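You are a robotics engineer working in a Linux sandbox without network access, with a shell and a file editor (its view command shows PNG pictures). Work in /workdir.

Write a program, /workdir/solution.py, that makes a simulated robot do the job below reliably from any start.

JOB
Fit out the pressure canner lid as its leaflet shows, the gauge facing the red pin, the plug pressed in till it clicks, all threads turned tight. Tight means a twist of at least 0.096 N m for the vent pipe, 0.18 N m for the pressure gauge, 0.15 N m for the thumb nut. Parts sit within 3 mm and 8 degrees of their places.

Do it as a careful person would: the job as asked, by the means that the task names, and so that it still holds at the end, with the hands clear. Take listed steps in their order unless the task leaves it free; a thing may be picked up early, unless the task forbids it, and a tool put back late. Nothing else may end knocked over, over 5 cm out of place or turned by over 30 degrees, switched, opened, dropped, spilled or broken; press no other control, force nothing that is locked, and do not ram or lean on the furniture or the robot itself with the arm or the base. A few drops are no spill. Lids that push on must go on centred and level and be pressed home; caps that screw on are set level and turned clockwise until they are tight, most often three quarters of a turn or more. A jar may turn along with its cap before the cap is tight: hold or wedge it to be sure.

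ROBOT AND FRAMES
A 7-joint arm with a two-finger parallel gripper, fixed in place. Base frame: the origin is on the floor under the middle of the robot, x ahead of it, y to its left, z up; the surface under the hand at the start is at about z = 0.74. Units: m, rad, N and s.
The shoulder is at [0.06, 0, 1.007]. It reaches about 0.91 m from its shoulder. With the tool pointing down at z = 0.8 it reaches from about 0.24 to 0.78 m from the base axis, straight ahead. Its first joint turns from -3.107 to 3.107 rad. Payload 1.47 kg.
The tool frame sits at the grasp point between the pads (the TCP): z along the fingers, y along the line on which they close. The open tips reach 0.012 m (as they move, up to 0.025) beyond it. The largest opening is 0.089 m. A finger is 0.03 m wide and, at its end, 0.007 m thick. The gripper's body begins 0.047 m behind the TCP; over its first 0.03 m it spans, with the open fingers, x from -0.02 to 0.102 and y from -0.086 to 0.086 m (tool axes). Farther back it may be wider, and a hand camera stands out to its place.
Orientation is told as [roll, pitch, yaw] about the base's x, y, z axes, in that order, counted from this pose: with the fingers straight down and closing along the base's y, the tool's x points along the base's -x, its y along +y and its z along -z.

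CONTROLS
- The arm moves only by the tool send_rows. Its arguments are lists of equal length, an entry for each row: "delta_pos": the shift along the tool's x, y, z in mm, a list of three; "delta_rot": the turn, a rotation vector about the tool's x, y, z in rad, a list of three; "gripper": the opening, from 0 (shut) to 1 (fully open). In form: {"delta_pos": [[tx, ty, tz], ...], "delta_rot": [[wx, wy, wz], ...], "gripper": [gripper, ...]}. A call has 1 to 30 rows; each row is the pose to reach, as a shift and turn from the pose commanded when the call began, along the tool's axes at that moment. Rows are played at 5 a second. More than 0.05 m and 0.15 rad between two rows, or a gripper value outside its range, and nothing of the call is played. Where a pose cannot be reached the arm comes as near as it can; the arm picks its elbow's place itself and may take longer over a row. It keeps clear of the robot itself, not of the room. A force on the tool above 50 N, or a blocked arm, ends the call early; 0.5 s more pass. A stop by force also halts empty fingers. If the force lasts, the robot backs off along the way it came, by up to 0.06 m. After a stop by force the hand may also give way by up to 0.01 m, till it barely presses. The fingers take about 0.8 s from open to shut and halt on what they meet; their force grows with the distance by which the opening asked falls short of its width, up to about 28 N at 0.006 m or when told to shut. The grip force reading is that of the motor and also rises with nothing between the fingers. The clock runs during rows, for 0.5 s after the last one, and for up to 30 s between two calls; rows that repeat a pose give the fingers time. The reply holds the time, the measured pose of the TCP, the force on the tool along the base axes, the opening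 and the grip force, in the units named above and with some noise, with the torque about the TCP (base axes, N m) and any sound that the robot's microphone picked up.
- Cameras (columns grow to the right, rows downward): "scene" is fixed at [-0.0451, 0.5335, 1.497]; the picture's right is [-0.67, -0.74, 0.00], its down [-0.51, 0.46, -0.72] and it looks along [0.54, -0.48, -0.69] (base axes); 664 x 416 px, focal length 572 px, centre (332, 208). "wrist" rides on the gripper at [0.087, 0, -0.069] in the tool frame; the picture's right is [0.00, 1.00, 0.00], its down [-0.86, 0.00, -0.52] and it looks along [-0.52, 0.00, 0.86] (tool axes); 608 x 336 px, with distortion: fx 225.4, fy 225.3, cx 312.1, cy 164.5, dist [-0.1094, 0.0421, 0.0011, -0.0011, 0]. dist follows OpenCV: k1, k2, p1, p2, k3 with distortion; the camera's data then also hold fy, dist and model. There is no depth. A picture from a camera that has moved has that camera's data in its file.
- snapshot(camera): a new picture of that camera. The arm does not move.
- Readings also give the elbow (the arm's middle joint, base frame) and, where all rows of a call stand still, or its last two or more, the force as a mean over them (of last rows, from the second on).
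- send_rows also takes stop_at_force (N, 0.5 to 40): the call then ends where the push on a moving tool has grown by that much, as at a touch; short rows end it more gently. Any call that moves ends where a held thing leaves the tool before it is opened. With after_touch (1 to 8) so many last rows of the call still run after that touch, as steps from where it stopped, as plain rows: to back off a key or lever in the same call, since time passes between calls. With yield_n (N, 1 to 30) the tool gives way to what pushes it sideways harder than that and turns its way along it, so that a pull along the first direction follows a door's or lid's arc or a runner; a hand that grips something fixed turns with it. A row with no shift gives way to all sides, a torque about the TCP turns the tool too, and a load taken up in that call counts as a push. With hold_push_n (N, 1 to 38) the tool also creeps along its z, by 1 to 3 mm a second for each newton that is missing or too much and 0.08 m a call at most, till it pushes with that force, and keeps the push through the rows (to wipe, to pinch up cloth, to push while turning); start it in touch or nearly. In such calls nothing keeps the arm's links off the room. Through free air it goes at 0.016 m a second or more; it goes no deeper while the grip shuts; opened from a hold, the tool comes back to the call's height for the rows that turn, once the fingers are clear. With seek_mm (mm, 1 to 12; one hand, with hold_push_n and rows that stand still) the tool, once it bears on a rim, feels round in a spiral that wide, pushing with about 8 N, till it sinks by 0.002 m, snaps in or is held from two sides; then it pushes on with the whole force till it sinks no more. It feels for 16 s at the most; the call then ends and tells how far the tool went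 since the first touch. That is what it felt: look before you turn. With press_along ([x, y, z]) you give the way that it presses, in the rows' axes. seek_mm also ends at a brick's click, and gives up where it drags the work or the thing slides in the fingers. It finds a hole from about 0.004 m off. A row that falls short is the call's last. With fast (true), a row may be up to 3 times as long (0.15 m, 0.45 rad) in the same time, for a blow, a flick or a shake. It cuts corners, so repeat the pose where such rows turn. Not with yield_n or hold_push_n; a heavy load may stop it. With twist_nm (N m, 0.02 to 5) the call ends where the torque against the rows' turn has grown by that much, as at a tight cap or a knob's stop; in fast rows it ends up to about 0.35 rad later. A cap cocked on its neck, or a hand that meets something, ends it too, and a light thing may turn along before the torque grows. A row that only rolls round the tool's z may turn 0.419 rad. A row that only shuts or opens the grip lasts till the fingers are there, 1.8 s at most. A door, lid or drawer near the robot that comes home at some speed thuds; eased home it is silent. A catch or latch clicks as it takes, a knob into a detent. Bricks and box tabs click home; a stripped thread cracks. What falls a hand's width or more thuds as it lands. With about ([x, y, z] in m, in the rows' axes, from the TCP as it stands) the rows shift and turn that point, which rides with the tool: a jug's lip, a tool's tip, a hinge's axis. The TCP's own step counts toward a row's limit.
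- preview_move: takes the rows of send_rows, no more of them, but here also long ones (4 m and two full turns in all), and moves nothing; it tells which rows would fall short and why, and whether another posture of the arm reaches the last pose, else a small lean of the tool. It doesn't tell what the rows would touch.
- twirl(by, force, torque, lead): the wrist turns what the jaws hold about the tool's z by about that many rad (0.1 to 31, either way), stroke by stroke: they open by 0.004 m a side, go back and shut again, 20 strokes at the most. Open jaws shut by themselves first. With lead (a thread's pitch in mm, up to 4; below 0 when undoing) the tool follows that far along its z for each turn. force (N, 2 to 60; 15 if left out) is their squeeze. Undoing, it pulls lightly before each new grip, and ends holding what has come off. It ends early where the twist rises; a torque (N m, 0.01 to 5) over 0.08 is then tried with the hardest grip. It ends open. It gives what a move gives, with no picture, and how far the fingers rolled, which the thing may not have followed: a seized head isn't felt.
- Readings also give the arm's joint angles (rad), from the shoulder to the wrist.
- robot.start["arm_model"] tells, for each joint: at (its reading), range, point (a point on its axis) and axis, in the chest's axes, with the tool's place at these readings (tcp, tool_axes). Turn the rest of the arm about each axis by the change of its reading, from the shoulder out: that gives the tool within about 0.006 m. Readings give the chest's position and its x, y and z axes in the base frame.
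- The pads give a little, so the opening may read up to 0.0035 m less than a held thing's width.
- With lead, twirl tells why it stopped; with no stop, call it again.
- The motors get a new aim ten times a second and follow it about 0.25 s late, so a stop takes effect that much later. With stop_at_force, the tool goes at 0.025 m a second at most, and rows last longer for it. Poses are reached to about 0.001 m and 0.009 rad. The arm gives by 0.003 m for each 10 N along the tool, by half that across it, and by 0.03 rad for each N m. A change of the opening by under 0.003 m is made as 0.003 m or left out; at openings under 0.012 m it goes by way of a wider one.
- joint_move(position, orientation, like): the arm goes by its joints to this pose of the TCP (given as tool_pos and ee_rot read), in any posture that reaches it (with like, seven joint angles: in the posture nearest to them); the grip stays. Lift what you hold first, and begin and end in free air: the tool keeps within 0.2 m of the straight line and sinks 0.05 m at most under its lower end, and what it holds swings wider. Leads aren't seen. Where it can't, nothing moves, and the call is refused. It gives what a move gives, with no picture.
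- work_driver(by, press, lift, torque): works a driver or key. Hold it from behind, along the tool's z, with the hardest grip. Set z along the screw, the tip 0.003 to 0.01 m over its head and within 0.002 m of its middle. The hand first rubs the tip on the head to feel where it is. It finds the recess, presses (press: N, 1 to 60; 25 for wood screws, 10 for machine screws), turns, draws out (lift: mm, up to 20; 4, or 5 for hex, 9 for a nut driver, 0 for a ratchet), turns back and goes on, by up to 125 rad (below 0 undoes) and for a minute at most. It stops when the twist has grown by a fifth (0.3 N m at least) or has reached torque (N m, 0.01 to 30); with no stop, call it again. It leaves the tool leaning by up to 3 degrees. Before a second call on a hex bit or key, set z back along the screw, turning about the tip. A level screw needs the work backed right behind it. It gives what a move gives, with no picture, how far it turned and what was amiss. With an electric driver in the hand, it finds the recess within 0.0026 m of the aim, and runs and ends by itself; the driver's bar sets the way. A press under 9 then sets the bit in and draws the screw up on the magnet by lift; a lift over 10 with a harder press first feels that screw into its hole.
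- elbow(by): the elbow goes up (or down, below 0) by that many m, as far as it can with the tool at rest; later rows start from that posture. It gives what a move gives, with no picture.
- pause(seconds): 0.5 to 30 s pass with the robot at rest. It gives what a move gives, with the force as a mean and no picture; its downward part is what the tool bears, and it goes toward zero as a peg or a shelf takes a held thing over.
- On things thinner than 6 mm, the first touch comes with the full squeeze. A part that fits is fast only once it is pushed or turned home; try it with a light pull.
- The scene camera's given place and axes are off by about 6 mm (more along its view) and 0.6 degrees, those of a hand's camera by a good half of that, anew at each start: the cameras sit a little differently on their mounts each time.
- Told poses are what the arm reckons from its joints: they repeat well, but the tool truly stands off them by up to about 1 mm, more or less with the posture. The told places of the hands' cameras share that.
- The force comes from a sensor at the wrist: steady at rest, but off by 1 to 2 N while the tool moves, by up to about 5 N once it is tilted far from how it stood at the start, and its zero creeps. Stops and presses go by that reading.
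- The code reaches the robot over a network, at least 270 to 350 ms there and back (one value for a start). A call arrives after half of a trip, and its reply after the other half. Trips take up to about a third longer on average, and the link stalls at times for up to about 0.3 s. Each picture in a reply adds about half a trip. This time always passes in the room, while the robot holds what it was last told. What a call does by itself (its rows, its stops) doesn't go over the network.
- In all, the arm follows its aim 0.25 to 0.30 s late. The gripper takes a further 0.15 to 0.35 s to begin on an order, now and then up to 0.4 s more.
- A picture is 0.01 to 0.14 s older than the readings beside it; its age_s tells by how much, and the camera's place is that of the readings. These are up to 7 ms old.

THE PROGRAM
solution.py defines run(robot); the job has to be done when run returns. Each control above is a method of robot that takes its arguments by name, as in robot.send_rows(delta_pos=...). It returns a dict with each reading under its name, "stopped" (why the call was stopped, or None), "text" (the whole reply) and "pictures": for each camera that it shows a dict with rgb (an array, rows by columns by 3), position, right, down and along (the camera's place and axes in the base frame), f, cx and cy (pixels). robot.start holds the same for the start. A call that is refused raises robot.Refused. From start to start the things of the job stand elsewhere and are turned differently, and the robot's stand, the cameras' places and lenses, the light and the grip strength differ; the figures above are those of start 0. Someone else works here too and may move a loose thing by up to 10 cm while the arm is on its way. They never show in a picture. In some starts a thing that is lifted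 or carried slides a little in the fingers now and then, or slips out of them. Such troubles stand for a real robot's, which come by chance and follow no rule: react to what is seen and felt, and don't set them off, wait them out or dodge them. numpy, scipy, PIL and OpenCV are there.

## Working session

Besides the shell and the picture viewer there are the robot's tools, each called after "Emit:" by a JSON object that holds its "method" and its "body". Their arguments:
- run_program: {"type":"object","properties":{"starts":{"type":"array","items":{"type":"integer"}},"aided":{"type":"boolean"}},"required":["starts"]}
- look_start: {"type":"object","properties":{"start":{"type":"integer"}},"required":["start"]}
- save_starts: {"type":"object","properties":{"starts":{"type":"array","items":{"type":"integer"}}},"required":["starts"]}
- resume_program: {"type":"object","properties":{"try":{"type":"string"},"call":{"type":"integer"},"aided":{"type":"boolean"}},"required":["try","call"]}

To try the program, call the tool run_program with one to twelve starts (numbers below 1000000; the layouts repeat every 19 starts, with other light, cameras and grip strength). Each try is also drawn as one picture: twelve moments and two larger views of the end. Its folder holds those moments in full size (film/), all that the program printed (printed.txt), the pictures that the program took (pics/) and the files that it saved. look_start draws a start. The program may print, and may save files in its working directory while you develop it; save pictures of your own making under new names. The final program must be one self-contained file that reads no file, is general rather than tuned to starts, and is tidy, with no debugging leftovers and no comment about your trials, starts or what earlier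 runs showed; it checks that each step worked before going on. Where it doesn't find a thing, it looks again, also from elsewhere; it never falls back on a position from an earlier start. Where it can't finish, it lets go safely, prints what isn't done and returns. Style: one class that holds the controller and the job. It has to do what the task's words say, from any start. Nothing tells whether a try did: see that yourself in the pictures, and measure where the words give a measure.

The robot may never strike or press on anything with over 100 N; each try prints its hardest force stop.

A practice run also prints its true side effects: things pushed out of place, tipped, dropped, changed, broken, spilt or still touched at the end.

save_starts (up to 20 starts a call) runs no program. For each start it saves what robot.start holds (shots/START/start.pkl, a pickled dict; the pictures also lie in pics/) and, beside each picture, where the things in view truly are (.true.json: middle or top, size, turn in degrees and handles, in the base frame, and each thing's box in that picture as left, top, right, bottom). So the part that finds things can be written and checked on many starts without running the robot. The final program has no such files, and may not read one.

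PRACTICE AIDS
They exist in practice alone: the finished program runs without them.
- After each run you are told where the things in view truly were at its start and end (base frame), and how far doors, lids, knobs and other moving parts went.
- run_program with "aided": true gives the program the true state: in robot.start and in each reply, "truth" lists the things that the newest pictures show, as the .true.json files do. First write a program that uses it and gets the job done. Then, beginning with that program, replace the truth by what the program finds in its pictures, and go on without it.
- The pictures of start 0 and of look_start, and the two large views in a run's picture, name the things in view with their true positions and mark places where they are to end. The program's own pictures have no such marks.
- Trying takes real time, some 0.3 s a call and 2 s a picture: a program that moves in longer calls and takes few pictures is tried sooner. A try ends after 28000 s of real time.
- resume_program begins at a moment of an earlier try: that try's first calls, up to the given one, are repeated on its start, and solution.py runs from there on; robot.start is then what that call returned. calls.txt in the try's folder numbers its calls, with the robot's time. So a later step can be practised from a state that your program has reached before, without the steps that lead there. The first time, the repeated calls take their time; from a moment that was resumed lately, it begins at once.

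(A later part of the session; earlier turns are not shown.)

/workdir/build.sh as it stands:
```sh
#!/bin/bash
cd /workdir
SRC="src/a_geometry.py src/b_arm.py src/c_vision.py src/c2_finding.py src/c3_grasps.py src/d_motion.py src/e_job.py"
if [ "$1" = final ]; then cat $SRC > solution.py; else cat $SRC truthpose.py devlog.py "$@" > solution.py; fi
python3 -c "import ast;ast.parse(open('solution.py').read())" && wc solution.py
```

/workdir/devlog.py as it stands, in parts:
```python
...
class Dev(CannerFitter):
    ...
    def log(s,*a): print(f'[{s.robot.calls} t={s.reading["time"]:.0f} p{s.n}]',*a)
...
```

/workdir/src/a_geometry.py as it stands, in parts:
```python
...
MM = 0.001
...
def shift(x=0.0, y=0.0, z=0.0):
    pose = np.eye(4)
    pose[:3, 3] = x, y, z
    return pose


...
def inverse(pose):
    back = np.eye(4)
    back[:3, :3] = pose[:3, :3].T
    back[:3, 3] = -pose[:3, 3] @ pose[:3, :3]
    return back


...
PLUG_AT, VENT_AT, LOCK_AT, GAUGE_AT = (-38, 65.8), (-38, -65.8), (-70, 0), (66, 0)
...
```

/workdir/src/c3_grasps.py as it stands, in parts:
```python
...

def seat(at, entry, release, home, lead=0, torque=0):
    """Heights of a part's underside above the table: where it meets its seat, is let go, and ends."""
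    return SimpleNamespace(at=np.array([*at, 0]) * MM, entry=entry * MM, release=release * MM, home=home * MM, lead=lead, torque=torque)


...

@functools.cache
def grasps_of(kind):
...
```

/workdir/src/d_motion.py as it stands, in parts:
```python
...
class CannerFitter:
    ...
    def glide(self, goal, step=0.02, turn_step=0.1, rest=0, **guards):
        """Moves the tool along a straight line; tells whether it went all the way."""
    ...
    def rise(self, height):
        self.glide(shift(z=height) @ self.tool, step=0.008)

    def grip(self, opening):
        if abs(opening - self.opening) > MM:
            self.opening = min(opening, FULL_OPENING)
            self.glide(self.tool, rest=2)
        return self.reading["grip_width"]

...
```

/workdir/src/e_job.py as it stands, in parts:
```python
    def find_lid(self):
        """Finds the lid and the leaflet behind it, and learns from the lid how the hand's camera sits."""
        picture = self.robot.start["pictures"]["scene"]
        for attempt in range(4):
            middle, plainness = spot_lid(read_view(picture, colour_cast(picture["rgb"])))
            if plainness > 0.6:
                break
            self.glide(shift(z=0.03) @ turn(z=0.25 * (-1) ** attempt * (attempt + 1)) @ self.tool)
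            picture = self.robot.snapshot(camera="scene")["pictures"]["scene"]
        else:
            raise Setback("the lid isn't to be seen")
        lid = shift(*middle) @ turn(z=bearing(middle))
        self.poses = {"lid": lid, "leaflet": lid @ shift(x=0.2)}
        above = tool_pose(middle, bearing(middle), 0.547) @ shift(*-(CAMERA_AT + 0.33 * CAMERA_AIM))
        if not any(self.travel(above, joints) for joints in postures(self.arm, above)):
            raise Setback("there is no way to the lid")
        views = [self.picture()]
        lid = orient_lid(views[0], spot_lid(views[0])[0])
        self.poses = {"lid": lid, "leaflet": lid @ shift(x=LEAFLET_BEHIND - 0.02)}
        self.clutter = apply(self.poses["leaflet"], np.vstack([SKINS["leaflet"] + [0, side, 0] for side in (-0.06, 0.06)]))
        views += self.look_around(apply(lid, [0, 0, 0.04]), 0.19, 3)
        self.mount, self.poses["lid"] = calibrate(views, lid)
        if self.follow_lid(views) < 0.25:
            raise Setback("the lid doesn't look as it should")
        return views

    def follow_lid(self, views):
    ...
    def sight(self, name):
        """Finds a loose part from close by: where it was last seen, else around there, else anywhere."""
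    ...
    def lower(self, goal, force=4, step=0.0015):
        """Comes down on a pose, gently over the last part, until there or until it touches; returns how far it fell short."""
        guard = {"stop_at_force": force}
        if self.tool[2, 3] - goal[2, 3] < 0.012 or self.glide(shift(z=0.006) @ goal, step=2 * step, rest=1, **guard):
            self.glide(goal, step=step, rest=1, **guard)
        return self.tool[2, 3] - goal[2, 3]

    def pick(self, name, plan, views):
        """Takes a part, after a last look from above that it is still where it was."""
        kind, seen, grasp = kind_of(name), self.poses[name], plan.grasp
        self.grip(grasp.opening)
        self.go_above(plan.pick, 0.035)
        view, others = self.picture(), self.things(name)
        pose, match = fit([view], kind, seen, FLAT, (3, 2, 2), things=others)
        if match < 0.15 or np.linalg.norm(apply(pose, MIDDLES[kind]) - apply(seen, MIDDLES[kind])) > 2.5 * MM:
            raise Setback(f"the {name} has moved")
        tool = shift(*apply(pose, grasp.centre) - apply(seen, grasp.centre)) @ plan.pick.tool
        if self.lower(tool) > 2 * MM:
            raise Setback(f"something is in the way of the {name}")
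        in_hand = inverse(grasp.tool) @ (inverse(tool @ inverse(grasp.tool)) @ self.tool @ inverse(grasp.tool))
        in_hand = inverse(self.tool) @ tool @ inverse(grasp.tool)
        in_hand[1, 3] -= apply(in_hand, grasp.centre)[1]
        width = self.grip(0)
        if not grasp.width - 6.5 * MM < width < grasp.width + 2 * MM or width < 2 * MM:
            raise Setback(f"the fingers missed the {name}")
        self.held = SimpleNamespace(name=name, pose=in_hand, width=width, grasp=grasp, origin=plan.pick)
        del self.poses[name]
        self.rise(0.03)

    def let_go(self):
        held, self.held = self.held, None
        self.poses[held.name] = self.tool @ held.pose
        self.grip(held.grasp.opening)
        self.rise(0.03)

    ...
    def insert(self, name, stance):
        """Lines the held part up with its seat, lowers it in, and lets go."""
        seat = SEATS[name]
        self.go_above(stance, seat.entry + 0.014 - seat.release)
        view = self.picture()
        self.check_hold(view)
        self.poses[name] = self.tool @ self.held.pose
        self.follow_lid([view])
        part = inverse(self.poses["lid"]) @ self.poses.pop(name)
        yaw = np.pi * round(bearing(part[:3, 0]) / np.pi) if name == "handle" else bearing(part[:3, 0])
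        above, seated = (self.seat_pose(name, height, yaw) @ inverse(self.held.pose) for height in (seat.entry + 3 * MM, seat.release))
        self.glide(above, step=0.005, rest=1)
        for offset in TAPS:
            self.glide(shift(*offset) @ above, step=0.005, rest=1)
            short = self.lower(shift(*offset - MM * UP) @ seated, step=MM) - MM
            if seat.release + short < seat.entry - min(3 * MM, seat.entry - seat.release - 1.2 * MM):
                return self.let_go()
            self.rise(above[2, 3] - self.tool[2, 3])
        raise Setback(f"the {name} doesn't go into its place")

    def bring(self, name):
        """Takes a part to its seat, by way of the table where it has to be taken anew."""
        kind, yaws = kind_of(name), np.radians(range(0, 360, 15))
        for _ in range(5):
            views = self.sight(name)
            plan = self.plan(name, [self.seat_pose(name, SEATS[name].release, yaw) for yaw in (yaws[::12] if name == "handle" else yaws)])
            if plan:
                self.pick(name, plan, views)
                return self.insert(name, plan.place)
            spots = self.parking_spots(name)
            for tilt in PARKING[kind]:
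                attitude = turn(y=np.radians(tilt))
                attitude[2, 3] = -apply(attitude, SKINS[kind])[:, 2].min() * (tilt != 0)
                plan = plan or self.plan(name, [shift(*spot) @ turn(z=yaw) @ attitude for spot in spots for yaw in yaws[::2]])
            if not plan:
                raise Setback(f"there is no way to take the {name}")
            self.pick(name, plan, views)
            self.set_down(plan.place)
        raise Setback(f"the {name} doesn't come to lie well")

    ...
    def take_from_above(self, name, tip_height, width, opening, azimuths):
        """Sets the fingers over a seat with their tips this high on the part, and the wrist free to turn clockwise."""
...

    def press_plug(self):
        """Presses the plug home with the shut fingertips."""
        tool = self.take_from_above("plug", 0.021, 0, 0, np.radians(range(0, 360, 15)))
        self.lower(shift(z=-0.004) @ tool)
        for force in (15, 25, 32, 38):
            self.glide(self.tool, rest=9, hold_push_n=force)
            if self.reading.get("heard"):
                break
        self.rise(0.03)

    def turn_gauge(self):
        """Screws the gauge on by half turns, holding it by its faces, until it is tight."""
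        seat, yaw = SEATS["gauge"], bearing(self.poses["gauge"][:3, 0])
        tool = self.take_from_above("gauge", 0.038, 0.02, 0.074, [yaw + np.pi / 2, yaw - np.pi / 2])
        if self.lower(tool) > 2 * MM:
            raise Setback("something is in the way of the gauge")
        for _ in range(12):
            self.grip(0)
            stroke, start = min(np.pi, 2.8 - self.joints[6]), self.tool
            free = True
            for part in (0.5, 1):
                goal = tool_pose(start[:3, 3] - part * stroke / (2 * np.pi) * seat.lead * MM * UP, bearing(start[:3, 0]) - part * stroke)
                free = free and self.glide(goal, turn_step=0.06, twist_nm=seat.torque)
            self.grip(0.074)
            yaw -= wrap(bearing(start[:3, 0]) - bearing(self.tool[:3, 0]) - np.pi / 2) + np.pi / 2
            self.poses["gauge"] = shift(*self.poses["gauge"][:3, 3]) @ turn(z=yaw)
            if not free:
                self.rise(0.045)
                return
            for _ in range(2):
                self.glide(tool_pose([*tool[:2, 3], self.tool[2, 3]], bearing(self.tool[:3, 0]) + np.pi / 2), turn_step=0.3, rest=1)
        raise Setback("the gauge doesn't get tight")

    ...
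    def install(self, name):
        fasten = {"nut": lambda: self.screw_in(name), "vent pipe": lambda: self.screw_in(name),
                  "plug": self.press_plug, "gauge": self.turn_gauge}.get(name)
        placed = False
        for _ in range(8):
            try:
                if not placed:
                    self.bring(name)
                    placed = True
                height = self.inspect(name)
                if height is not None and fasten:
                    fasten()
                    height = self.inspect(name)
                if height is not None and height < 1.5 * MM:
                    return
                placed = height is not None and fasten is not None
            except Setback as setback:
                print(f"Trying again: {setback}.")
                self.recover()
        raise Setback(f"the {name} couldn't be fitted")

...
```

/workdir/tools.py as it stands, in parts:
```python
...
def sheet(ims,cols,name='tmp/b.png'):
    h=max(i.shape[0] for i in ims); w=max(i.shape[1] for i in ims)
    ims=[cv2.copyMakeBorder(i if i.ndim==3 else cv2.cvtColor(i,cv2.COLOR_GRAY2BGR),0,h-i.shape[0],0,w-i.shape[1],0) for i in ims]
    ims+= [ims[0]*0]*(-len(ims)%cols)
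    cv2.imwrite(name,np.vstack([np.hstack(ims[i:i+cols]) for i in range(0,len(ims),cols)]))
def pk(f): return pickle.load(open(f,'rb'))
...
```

View /workdir/tmp/b.png

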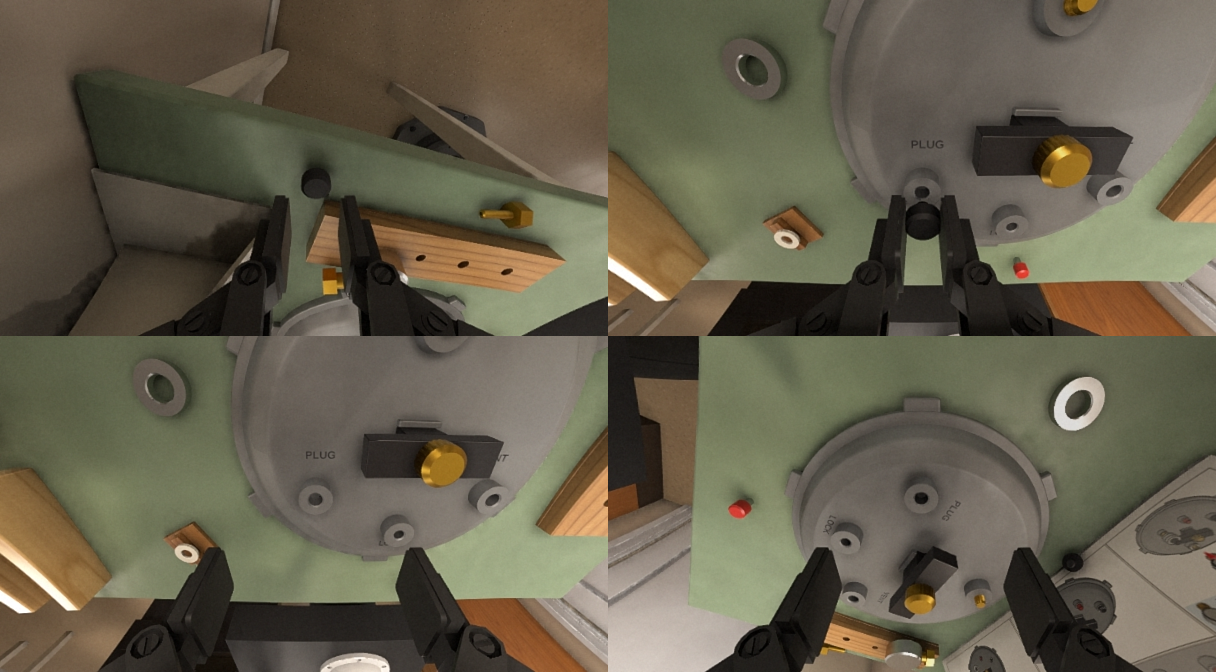

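```bash
cd /workdir
python3 - <<'E'
import re
p='src/c3_grasps.py'; s=open(p).read()
a=s.index('def seat('); b=s.index('@functools.cache')
s=s[:a]+'''def seat(at, entry, caught, lowest, home, lead=0, torque=0):
    """Heights of a part's underside above the table: where it meets its seat, surely is in, is let go at the latest, and ends."""
    return SimpleNamespace(at=np.array([*at, 0]) * MM, entry=entry * MM, caught=caught * MM, lowest=lowest * MM, home=home * MM,
                           lead=lead, torque=torque)


SEATS = {
    "handle": seat((0, 0), 72, 69, 34, 34),
    "nut": seat((0, 0), 72, 73.2, 72, 66, lead=1.25, torque=0.25),
    "plug": seat(PLUG_AT, 46, 45.2, 37, 37),
    "pin": seat(LOCK_AT, 46, 43, 35, 35),
    "vent pipe": seat(VENT_AT, 46, 45.2, 44, 40, lead=1.0, torque=0.16),
    "regulator": seat(VENT_AT, 82, 78, 58, 58),
    "first ring": seat(VENT_AT, 98, 94, 65, 64),
    "second ring": seat(VENT_AT, 98, 94, 74, 73),
    "washer": seat(GAUGE_AT, 55, 52.5, 48, 46),
    "gauge": seat(GAUGE_AT, 55, 54.2, 53, 49, lead=1.25, torque=0.3),
}


'''+s[b:]
open(p,'w').write(s)
p='src/e_job.py'; s=open(p).read()
s=s.replace("seat.release","seat.lowest").replace("SEATS[name].release","SEATS[name].lowest")
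s=s.replace('''            if seat.lowest + short < seat.entry - min(3 * MM, seat.entry - seat.lowest - 1.2 * MM):
                return self.let_go()
''','''            if seat.lowest + short < seat.caught and (name != "plug" or self.press_home()):
                return self.let_go()
''')
s=s.replace('''        in_hand = inverse(grasp.tool) @ (inverse(tool @ inverse(grasp.tool)) @ self.tool @ inverse(grasp.tool))
''','')
s=s.replace("def pick(self, name, plan, views)","def pick(self, name, plan)").replace("self.pick(name, plan, views)","self.pick(name, plan)").replace("views = self.sight(name)\n","self.sight(name)\n").replace("                    return views\n","                    return\n")
a=s.index('    def press_plug'); b=s.index('    def turn_gauge')
s=s[:a]+'''    def press_home(self):
        """Presses straight down, harder and harder, and eases off again; tells whether there was a click."""
        down, clicked = (-self.tool[2, :3]).tolist(), False
        for force in (12, 20, 27, 33, 38):
            self.glide(self.tool, rest=9, hold_push_n=force, press_along=down)
            if self.reading.get("heard"):
                clicked = True
                break
        self.glide(self.tool, rest=9, hold_push_n=1, press_along=down)
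        return clicked

    def press_plug(self):
        """Presses the plug home with the shut fingertips."""
        tool = self.take_from_above("plug", 0.021, 0, 0, np.radians(range(0, 360, 15)))
        self.lower(shift(z=-0.004) @ tool)
        self.press_home()
        self.rise(0.03)

'''+s[b:]
s=s.replace('''                if height is not None and fasten:
''','''                if height is not None and fasten and (name != "plug" or height > 1.5 * MM):
''')
open(p,'w').write(s)
E
./build.sh
```

```text
 1347  8304 71892 solution.py
```

Emit:
{"method": "run_program", "body": {"starts": [110,102], "aided": true}}

```text
start 110: the program ran to its end; ended at 592 s after 229 calls; force stops 0; side effects: none; picture: runs/018_start110/film.png
truly, at the start (base frame, m): lid handle middle [0.443, 0.282, 0.756], turned 3.0 degrees; lock pin middle [0.316, -0.034, 0.751], turned 100.0 degrees; regulator weight middle [0.627, 0.282, 0.76], turned 69.0 degrees; weight ring middle [0.519, 0.188, 0.744], turned -58.0 degrees; weight ring middle [0.694, 0.296, 0.744], turned 2.0 degrees; gauge washer middle [0.366, 0.207, 0.756], turned -62.0 degrees; thumb nut middle [0.603, 0.211, 0.746], turned -62.0 degrees; safety plug middle [0.632, -0.24, 0.749], turned -1.0 degrees; vent pipe middle [0.474, -0.246, 0.75], turned 101.0 degrees; pressure gauge middle [0.57, -0.165, 0.768], turned -70.0 degrees; pressure canner lid middle [0.485, 0.01, 0.776], turned -90.0 degrees; fittings board middle [0.505, -0.19, 0.753], turned -90.0 degrees; canner lid leaflet middle [0.724, 0.01, 0.883], turned -90.0 degrees; washer rest middle [0.366, 0.207, 0.747], turned -62.0 degrees
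truly, at the end (base frame, m): lid handle middle [0.486, 0.011, 0.79], turned -90.0 degrees; lock pin middle [0.316, -0.034, 0.751], turned 100.0 degrees; regulator weight middle [0.627, 0.282, 0.76], turned 69.0 degrees; weight ring middle [0.519, 0.188, 0.744], turned -58.0 degrees; weight ring middle [0.694, 0.296, 0.744], turned 2.0 degrees; gauge washer middle [0.366, 0.207, 0.756], turned -62.0 degrees; thumb nut middle [0.485, 0.01, 0.812], turned 125.0 degrees; safety plug middle [0.674, -0.223, 0.749], turned -136.0 degrees; vent pipe middle [0.474, -0.246, 0.75], turned 101.0 degrees; pressure gauge middle [0.57, -0.165, 0.768], turned -70.0 degrees; fittings board middle [0.505, -0.19, 0.753], turned -90.0 degrees; canner lid leaflet middle [0.724, 0.01, 0.883], turned -90.0 degrees; pressure canner lid middle [0.485, 0.01, 0.776], turned -90.0 degrees
ce 0 c1.56 q 0.2 0.0 0.0 2.5 -0.0 0.6 2.6
Trying again: the plug has moved.
[155 t=437 p34] search plug 0.06 2 match 0.61 at 188.9 -233.3 10.9 tilt 180 err 1.1 0.3 1.8 0deg
[165 t=456 p37] search plug 0.16 3 match 0.63 at 189.3 -233.1 9.9 tilt 180 err 1.5 0.4 0.8 0deg
[172 t=471 p39] search plug 0.06 2 match 0.63 at 189.0 -233.3 10.6 tilt 180 err 1.3 0.2 1.5 0deg
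[172 t=471 p39] plan plug 24 0.1s None
[172 t=471 p39] plan plug 60 0.1s None
[172 t=471 p39] plan plug 60 0.4s None
[172 t=471 p39] plan plug 60 0.5s None
Trying again: there is no way to take the plug.
[181 t=488 p41] search plug 0.06 2 match 0.64 at 189.1 -233.1 10.6 tilt 180 err 1.3 0.4 1.5 0deg
[181 t=488 p41] plan plug 24 0.1s None
[181 t=488 p41] plan plug 60 0.1s None
[181 t=488 p41] plan plug 60 0.6s None
[181 t=488 p41] plan plug 60 0.5s None
Trying again: there is no way to take the plug.
[190 t=509 p43] search plug 0.06 2 match 0.64 at 189.1 -233.4 10.9 tilt 180 err 1.3 0.2 1.8 0deg
[190 t=509 p43] plan plug 24 0.1s None
[190 t=509 p43] plan plug 60 0.1s None
[190 t=509 p43] plan plug 60 0.4s None
[190 t=509 p43] plan plug 60 0.6s None
Trying again: there is no way to take the plug.
[199 t=526 p45] search plug 0.06 2 match 0.65 at 189.2 -233.3 10.7 tilt 180 err 1.4 0.2 1.5 0deg
[199 t=526 p45] plan plug 24 0.1s None
[199 t=526 p45] plan plug 60 0.1s None
[199 t=526 p45] plan plug 60 0.4s None
[199 t=526 p45] plan plug 60 0.5s None
Trying again: there is no way to take the plug.
[208 t=546 p47] search plug 0.06 2 match 0.65 at 188.9 -233.6 11.1 tilt 180 err 1.1 0.0 2.0 0deg
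[208 t=546 p47] plan plug 24 0.1s None
[208 t=546 p47] plan plug 60 0.1s None
[208 t=546 p47] plan plug 60 0.6s None
[208 t=546 p47] plan plug 60 0.8s None
Trying again: there is no way to take the plug.
[217 t=564 p49] search plug 0.06 2 match 0.62 at 189.2 -233.3 10.7 tilt 180 err 1.4 0.2 1.6 0deg
[217 t=564 p49] plan plug 24 0.1s None
[217 t=564 p49] plan plug 60 0.1s None
[217 t=564 p49] plan plug 60 0.6s None
[217 t=564 p49] plan plug 60 0.5s None
Trying again: there is no way to take the plug.
[226 t=585 p51] search plug 0.06 2 match 0.64 at 189.2 -233.3 10.5 tilt 180 err 1.4 0.2 1.4 0deg
[226 t=585 p51] plan plug 24 0.1s None
[226 t=585 p51] plan plug 60 0.1s None
[226 t=585 p51] plan plug 60 0.6s None
[226 t=585 p51] plan plug 60 0.5s None
Trying again: there is no way to take the plug.
Stopped, as the plug couldn't be fitted. Not done: plug, pin, vent pipe, regulator, first ring, second ring, washer, gauge.

start 102: the program ran to its end; ended at 2483 s after 1378 calls; force stops 0; side effects: none; picture: runs/018_start102/film.png
truly, at the start (base frame, m): lid handle middle [0.272, 0.694, 0.756], turned 48.0 degrees; lock pin middle [0.462, 0.323, 0.751], turned 108.0 degrees; regulator weight middle [0.114, 0.573, 0.76], turned -6.0 degrees; weight ring middle [0.139, 0.468, 0.744], turned 80.0 degrees; weight ring middle [0.218, 0.61, 0.744], turned 83.0 degrees; gauge washer middle [0.185, 0.532, 0.756], turned -50.0 degrees; thumb nut middle [0.198, 0.686, 0.746], turned 177.0 degrees; safety plug middle [0.586, 0.316, 0.749], turned -56.0 degrees; vent pipe middle [0.396, 0.219, 0.75], turned -33.0 degrees; pressure gauge middle [0.627, 0.337, 0.75], turned 179.0 degrees; long rail middle [0.064, 0.615, 0.762], turned -45.0 degrees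; long rail middle [0.032, 0.647, 0.762], turned -45.0 degrees; washer rest middle [0.185, 0.532, 0.747], turned -50.0 degrees; short rail middle [0.16, 0.712, 0.762], turned -45.0 degrees; long rail middle [0.16, 0.776, 0.762], turned -45.0 degrees; towel holder middle [-0.025, 0.824, 0.749], turned -45.0 degrees
truly, at the end (base frame, m): lid handle middle [0.369, 0.455, 0.79], turned -46.0 degrees; lock pin middle [0.319, 0.406, 0.786], turned 120.0 degrees; regulator weight middle [0.389, 0.381, 0.82], turned -8.0 degrees; weight ring middle [0.139, 0.468, 0.744], turned 80.0 degrees; weight ring middle [0.218, 0.61, 0.744], turned 83.0 degrees; gauge washer middle [0.185, 0.532, 0.756], turned -50.0 degrees; thumb nut middle [0.37, 0.455, 0.812], turned 4.0 degrees; safety plug middle [0.296, 0.475, 0.787], turned 4.0 degrees; pressure gauge middle [0.625, 0.336, 0.75], turned 180.0 degrees; pressure canner lid middle [0.37, 0.455, 0.776], turned -46.0 degrees; canner lid leaflet middle [0.54, 0.625, 0.883], turned -45.0 degrees; fittings board middle [0.527, 0.329, 0.753], turned -45.0 degrees; washer rest middle [0.185, 0.532, 0.747], turned -50.0 degrees; short rail middle [0.16, 0.712, 0.762], turned -45.0 degrees; short rail middle [0.225, 0.776, 0.762], turned -45.0 degrees; long rail middle [0.064, 0.615, 0.762], turned -45.0 degrees
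ND
[433 t=1037 p102] search regulator 0.42 10 match 0.05 NOT FOUND
[463 t=1083 p112] search regulator 0.42 10 match 0.17 NOT FOUND
Trying again: the regulator isn't to be found.
[495 t=1130 p122] search regulator 0.42 10 match 0.06 NOT FOUND
[525 t=1177 p132] search regulator 0.42 10 match 0.04 NOT FOUND
[555 t=1224 p142] search regulator 0.42 10 match 0.09 NOT FOUND
[585 t=1269 p152] search regulator 0.42 10 match 0.05 NOT FOUND
[615 t=1315 p162] search regulator 0.42 10 match 0.07 NOT FOUND
Trying again: the regulator isn't to be found.
[647 t=1361 p172] search regulator 0.42 10 match 0.05 NOT FOUND
[677 t=1403 p182] search regulator 0.42 10 match 0.06 NOT FOUND
[707 t=1450 p192] search regulator 0.42 10 match 0.05 NOT FOUND
[737 t=1498 p202] search regulator 0.42 10 match 0.05 NOT FOUND
[767 t=1544 p212] search regulator 0.42 10 match 0.07 NOT FOUND
Trying again: the regulator isn't to be found.
[799 t=1588 p222] search regulator 0.42 10 match 0.08 NOT FOUND
[829 t=1633 p232] search regulator 0.42 10 match 0.05 NOT FOUND
[859 t=1678 p242] search regulator 0.42 10 match 0.04 NOT FOUND
[889 t=1725 p252] search regulator 0.42 10 match 0.04 NOT FOUND
[919 t=1774 p262] search regulator 0.42 10 match 0.06 NOT FOUND
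Trying again: the regulator isn't to be found.
[951 t=1820 p272] search regulator 0.42 10 match 0.07 NOT FOUND
[981 t=1868 p282] search regulator 0.42 10 match 0.06 NOT FOUND
[1011 t=1912 p292] search regulator 0.42 10 match 0.08 NOT FOUND
[1041 t=1959 p302] search regulator 0.42 10 match 0.05 NOT FOUND
[1071 t=2004 p312] search regulator 0.42 10 match 0.07 NOT FOUND
Trying again: the regulator isn't to be found.
[1103 t=2053 p322] search regulator 0.42 10 match 0.07 NOT FOUND
[1133 t=2099 p332] search regulator 0.42 10 match 0.06 NOT FOUND
[1163 t=2147 p342] search regulator 0.42 10 match 0.05 NOT FOUND
[1193 t=2194 p352] search regulator 0.42 10 match 0.05 NOT FOUND
[1223 t=2242 p362] search regulator 0.42 10 match 0.06 NOT FOUND
Trying again: the regulator isn't to be found.
[1255 t=2290 p372] search regulator 0.42 10 match 0.07 NOT FOUND
[1285 t=2334 p382] search regulator 0.42 10 match 0.06 NOT FOUND
[1315 t=2377 p392] search regulator 0.42 10 match 0.04 NOT FOUND
[1345 t=2426 p402] search regulator 0.42 10 match 0.05 NOT FOUND
[1375 t=2472 p412] search regulator 0.42 10 match 0.06 NOT FOUND
Trying again: the regulator isn't to be found.
Stopped, as the regulator couldn't be fitted. Not done: regulator, first ring, second ring, washer, gauge.
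```

```bash
cd /workdir && sed -n 22,40p runs/018_start110/printed.txt | cut -c1-200; echo ------; grep -v 'twirl z' runs/018_start102/printed.txt | head -75 | cut -c1-190
```

```text
[110 t=205 p26] inspect nut 6.7 best 0.45 at 0.0 -0.2 79.3 tilt 0 err 1.2 0.5 1.3 0deg yaw 45.2
   [117] t=246 twirl z 99.5 w 35.6 F 0.0 -0.1 0.5 M [0.0, -0.02, 0.0] | None | None 7.994 0.1269, 0.0029, 1.2968] / chest position: [-0.0002, -0.0, 1.0069] / chest axes: [[1.0, 0.0, 0.0], [0.0, 1.0, 0
   [119] t=278 twirl z 97.8 w 35.6 F 0.0 -0.3 0.3 M [0.04, -0.02, 0.0] | None | None 7.994 [0.1279, 0.0029, 1.297] / chest position: [-0.0002, -0.0, 1.0069] / chest axes: [[1.0, 0.0, 0.0], [0.0, 1.0, 
   [121] t=317 twirl z 96.1 w 35.6 F -0.1 0.2 0.3 M [-0.04, -0.03, 0.0] | None | None 7.994  [0.133, 0.002, 1.2961] / chest position: [-0.0002, -0.0, 1.0069] / chest axes: [[1.0, 0.0, 0.0], [0.0, 1.0,
   [123] t=348 twirl z 94.4 w 35.6 F -0.4 -0.2 0.3 M [0.02, -0.07, -0.01] | None | None 7.994 [0.132, 0.0029, 1.2959] / chest position: [-0.0002, -0.0, 1.0069] / chest axes: [[1.0, 0.0, 0.0], [0.0, 1.
   [125] t=375 twirl z 94.2 w 35.6 F 0.0 -0.2 0.1 M [0.02, -0.02, -0.01] | the twist at the wrist rose to the torque asked for | None 2.653 9] / chest axes: [[1.0, 0.0, 0.0], [0.0, 1.0, 0.0], [0.0, 0.
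[133 t=388 p29] inspect nut 1.1 best 0.46 at -0.0 0.0 73.7 tilt 0 err 1.4 0.7 2.0 0deg yaw 46.3
[140 t=402 p31] search plug 0.06 2 match 0.69 at 147.3 -249.7 9.7 tilt 0 err 1.5 0.9 0.6 0deg
[140 t=402 p31] plan plug 24 6.1s cost 3.19 way (20, 0) at 0.0 0.0 -3.0 pick 0 c0.70 place 0 c1.56 q 0.2 0.0 0.0 2.5 -0.0 0.6 2.6
Trying again: the plug has moved.
[155 t=437 p34] search plug 0.06 2 match 0.61 at 188.9 -233.3 10.9 tilt 180 err 1.1 0.3 1.8 0deg
[165 t=456 p37] search plug 0.16 3 match 0.63 at 189.3 -233.1 9.9 tilt 180 err 1.5 0.4 0.8 0deg
[172 t=471 p39] search plug 0.06 2 match 0.63 at 189.0 -233.3 10.6 tilt 180 err 1.3 0.2 1.5 0deg
[172 t=471 p39] plan plug 24 0.1s None
[172 t=471 p39] plan plug 60 0.1s None
[172 t=471 p39] plan plug 60 0.4s None
[172 t=471 p39] plan plug 60 0.5s None
Trying again: there is no way to take the plug.
[181 t=488 p41] search plug 0.06 2 match 0.64 at 189.1 -233.1 10.6 tilt 180 err 1.3 0.4 1.5 0deg
------
[36 t=53 p12] survey 43s mount 0.7 1.2 -3.2 clutter 16612
[42 t=79 p14] search handle 0.06 2 match 0.39 at 97.4 238.3 16.3 tilt 0 err 0.3 -0.7 0.3 0deg
[42 t=79 p14] plan handle 2 0.9s cost 0.69 way (75, 10) at 0.0 0.0 -6.0 pick 10 c0.16 place 10 c0.06 q 1.0 0.4 -0.0 2.1 -0.1 0.5 0.3
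[50 t=95 p15] picked handle width 76.0 match 0.41
[53 t=100 p16] hold handle match 0.32 shift 0.0 -0.0 0.1 rot -0.0 -0.0 0.0 at 0.1 -0.1 101.8 tilt 0 err 0.5 -0.3 1.8 0deg
   [57] t=110 send_rows z 71.7 w 76.0 F 0.1 0.3 0.9 M [-0.01, -0.08, 0.0] | stopped in row 8: the force on the tool changed by as much as was asked; the commanded pose now lies on the row's 
[57 t=110 p16]    lowered: part at 0.3 0.3 35.7 F 0.1 0.3 0.9
[66 t=124 p18] inspect handle 0.4 best 0.31 at -0.6 -0.0 50.4 tilt 0 err -0.1 -1.0 0.4 0deg yaw -0.3
[73 t=137 p20] search nut 0.06 2 match 0.52 at 40.0 284.4 6.2 tilt 0 err 1.0 -0.8 -0.4 0deg
[73 t=137 p20] plan nut 24 2.3s cost 3.85 way (24, 0) at 12.0 -0.0 -3.0 pick 0 c1.36 place 0 c0.25 q 0.9 0.4 0.0 1.9 0.0 0.9 -1.7
[82 t=156 p21] picked nut width 23.6 match 0.49
[85 t=160 p22] hold nut match 0.39 shift 0.0 -0.0 0.0 rot -0.0 0.0 -0.0 at 0.8 -0.4 92.5 tilt 0 err 1.2 -0.3 -0.5 0deg
   [88] t=165 send_rows z 97.6 w 23.6 F -0.1 -0.2 0.5 M [0.02, -0.05, -0.01] | stopped in row 6: the force on the tool changed by as much as was asked; the commanded pose now lies on the row
[88 t=165 p22]    lowered: part at 0.0 0.0 71.2 F -0.1 -0.2 0.5
[97 t=178 p24] inspect nut 5.9 best 0.53 at -0.1 -0.0 78.5 tilt 0 err 0.1 -0.9 0.2 0deg yaw 105.6
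[120 t=371 p27]    lid 2 match 0.62 -0.5 -0.6 0.1 0.11
[120 t=371 p27] inspect nut -0.3 best 0.54 at 0.0 -0.0 72.3 tilt 0 err 1.0 -0.4 0.0 0deg yaw 104.8
[127 t=384 p29] search plug 0.06 2 match 0.54 at 54.2 -251.1 9.4 tilt 0 err 0.5 -1.0 -0.2 0deg
[127 t=384 p29] plan plug 24 10.9s cost 4.07 way (20, 0) at -4.0 0.0 -3.0 pick 0 c1.46 place 0 c1.56 q 1.1 0.4 0.0 2.0 0.0 0.7 0.9
   [134] t=412 send_rows z 37.6 w 27.2 F -0.5 -0.9 0.3 M [0.11, -0.05, 0.01] | stopped in row 6: the force on the tool changed by as much as was asked; the commanded pose now lies on the row
[134 t=412 p30]    lowered short by 2.4
Trying again: something is in the way of the plug.
[145 t=431 p32] search plug 0.06 2 match 0.56 at 54.2 -251.0 9.7 tilt 0 err 0.4 -0.9 0.0 0deg
[145 t=431 p32] plan plug 24 10.5s cost 4.08 way (20, 0) at -4.0 0.0 -3.0 pick 0 c1.47 place 0 c1.56 q 1.1 0.4 0.0 2.0 0.0 0.7 0.9
[152 t=458 p33]    lowered short by 1.9
[154 t=462 p33] picked plug width 18.8 match 0.57
[158 t=467 p34] hold plug match 0.45 shift -0.1 0.1 -0.0 rot 0.0 0.0 0.0 at -38.6 64.1 66.9 tilt 0 err 0.3 -0.2 -0.2 1deg
   [162] t=474 send_rows z 75.6 w 19.6 F -0.5 -0.1 0.6 M [-0.01, -0.04, 0.01] | stopped in row 7: the force on the tool changed by as much as was asked; the commanded pose now lies on the ro
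[162 t=474 p34]    lowered: part at -37.1 66.1 38.0 F -0.5 -0.1 0.6
   [163] t=477 send_rows z 75.5 w 19.6 F -2.7 -3.2 11.0 M [-0.12, 0.14, 0.02] | None | None None 
   [164] t=480 send_rows z 75.3 w 19.6 F -5.1 -7.4 20.0 M [-0.24, 0.18, 0.03] | None | None None 
   [165] t=483 send_rows z 75.2 w 19.6 F -6.5 -11.0 27.2 M [-0.33, 0.25, 0.05] | None | None None 
   [166] t=486 send_rows z 73.7 w 19.6 F -8.1 -14.2 32.8 M [-0.36, 0.25, 0.06] | None | snap None 
   [167] t=489 send_rows z 73.7 w 19.6 F -0.9 2.3 2.4 M [0.06, 0.0, 0.04] | None | None None 
[176 t=503 p36] inspect plug -0.0 best 0.64 at -38.0 66.0 46.5 tilt 0 err 0.1 -0.1 -0.6 0deg yaw -29.6
[184 t=518 p38] search pin 0.06 2 match 0.67 at -29.0 -158.8 10.7 tilt 0 err -0.0 -1.1 -0.4 0deg
[184 t=518 p38] plan pin 24 3.7s cost 3.95 way (15, 0) at 4.0 -0.0 -4.5 pick 0 c1.43 place 0 c1.88 q 1.0 0.3 0.0 2.2 0.0 0.7 1.5
[192 t=537 p39] picked pin width 14.8 match 0.71
[196 t=542 p40] hold pin match 0.55 shift -0.0 0.2 -0.0 rot 0.1 0.0 -0.0 at -71.5 0.5 70.5 tilt 0 err 0.6 -0.2 -0.6 0deg
[200 t=550 p40]    lowered: part at -69.6 0.3 35.2 F -0.6 -0.5 2.8
[209 t=564 p42] inspect pin 0.2 best 0.61 at -70.2 -0.3 46.2 tilt 0 err 0.2 -0.9 0.0 0deg yaw -74.3
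[216 t=576 p44] search vent pipe 0.06 2 match 0.49 at -148.4 -185.1 9.7 tilt 90 err 0.1 -0.2 -0.5 0deg
[216 t=576 p44] plan vent pipe 24 0.7s cost 2.69 way (6.8, 50) at 4.0 0.0 -1.0 pick -40 c0.00 place 50 c0.14 q 0.6 0.3 0.0 2.3 1.4 0.8 -2.4
[225 t=595 p45] picked vent pipe width 6.8 match 0.54
   [227] REFUSED joint_move it found no way there; nothing moved
[231 t=609 p46] hold vent pipe match 0.17 shift 0.0 0.0 0.0 rot 0.0 0.0 0.0 at -37.4 -65.6 80.9 tilt 0 err 0.6 -1.1 -1.1 3deg
   [234] t=614 send_rows z 85.4 w 6.8 F 0.5 -1.0 -2.5 M [-0.02, -0.09, -0.07] | stopped in row 7: the force on the tool changed by as much as was asked; the commanded pose now lies on the ro
[234 t=614 p46]    lowered: part at -38.8 -66.3 44.7 F 0.5 -1.0 -2.5
[244 t=631 p48]    lid 2 match 0.53 -0.6 -0.4 0.2 -0.30
[244 t=631 p48] inspect vent pipe 3.2 best 0.41 at -37.7 -66.1 64.1 tilt 0 err 0.7 -1.0 -1.1 0deg yaw 62.2
[265 t=771 p51] inspect vent pipe -0.6 best 0.40 at -37.8 -66.1 60.3 tilt 0 err 0.0 -0.5 -0.8 0deg yaw 59.8
[272 t=785 p53] search regulator 0.06 2 match 0.42 at -100.7 263.3 20.5 tilt 0 err 0.4 -0.1 0.3 0deg
[272 t=785 p53] plan regulator 24 1.6s cost 0.66 way (17.6, 0) at 0.0 0.0 -6.0 pick 0 c0.28 place 0 c0.29 q 0.9 0.3 0.0 2.1 0.0 0.8 -1.5
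[281 t=806 p54] picked regulator width 18.0 match 0.61
[285 t=812 p55] hold regulator match 0.23 shift 0.1 -0.0 0.1 rot -0.0 -0.0 0.0 at -37.8 -67.6 117.3 tilt 0 err 1.1 0.4 1.0 0deg
   [289] t=821 send_rows z 106.5 w 18.0 F -0.4 -0.6 0.2 M [0.03, -0.01, 0.02] | stopped in row 6: the force on the tool changed by as much as was asked; the commanded pose now lies on the ro
[289 t=821 p55]    lowered: part at -38.2 -65.8 61.1 F -0.4 -0.6 0.2
[298 t=834 p57] inspect regulator 2.3 best 0.34 at -38.1 -66.4 80.3 tilt 0 err 0.1 -0.9 0.1 0deg yaw 88.6
[304 t=843 p59] search regulator 0.06 2 match 0.03 NOT FOUND
[313 t=857 p62] search regulator 0.16 3 match 0.04 NOT FOUND
[343 t=900 p72] search regulator 0.42 10 match 0.05 NOT FOUND
[373 t=944 p82] search regulator 0.42 10 match 0.06 NOT FOUND
[403 t=987 p92] search regulator 0.42 10 match 0.05 NOT FOUND
[433 t=1037 p102] search regulator 0.42 10 match 0.05 NOT FOUND
[463 t=1083 p112] search regulator 0.42 10 match 0.17 NOT FOUND
Trying again: the regulator isn't to be found.
[495 t=1130 p122] search regulator 0.42 10 match 0.06 NOT FOUND
[525 t=1177 p132] search regulator 0.42 10 match 0.04 NOT FOUND
[555 t=1224 p142] search regulator 0.42 10 match 0.09 NOT FOUND
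[585 t=1269 p152] search regulator 0.42 10 match 0.05 NOT FOUND
[615 t=1315 p162] search regulator 0.42 10 match 0.07 NOT FOUND
Trying again: the regulator isn't to be found.
[647 t=1361 p172] search regulator 0.42 10 match 0.05 NOT FOUND
[677 t=1403 p182] search regulator 0.42 10 match 0.06 NOT FOUND
[707 t=1450 p192] search regulator 0.42 10 match 0.05 NOT FOUND
```

```bash
cd /workdir
cat > tmp/s1.py <<'E'
import sys; sys.path.insert(0,'.')
from tools import *
ims=[]
for f in sys.argv[2:]:
    v=pk(glob.glob(f'runs/{sys.argv[1]}/v_{int(f):03d}_*.pkl')[0]); ims.append(v['pic']['rgb'][...,::-1].copy())
sheet(ims,2)
E
python3 tmp/s1.py 018_start102 27 29 33 45; ls runs/018_start102 | head -40 | tr '\n' ' '
```

```text
calls.txt film film.png pics printed.txt solution.py v_000_survey.pkl v_001_survey.pkl v_002_survey.pkl v_003_survey.pkl v_004_survey.pkl v_005_survey.pkl v_006_survey.pkl v_007_survey.pkl v_008_survey.pkl v_009_survey.pkl v_010_survey.pkl v_011_survey.pkl v_012_sight_handle.pkl v_013_sight_handle.pkl v_014_pick_handle.pkl v_015_hover_handle.pkl v_016_inspect_handle.pkl v_017_inspect_handle.pkl v_018_sight_nut.pkl v_019_sight_nut.pkl v_020_pick_nut.pkl v_021_hover_nut.pkl v_022_inspect_nut.pkl v_023_inspect_nut.pkl v_024_inspect_nut.pkl v_025_inspect_nut.pkl v_026_inspect_nut.pkl v_027_sight_plug.pkl v_028_sight_plug.pkl v_029_pick_plug.pkl v_030_sight_plug.pkl v_031_sight_plug.pkl v_032_pick_plug.pkl v_033_hover_plug.pkl 
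```

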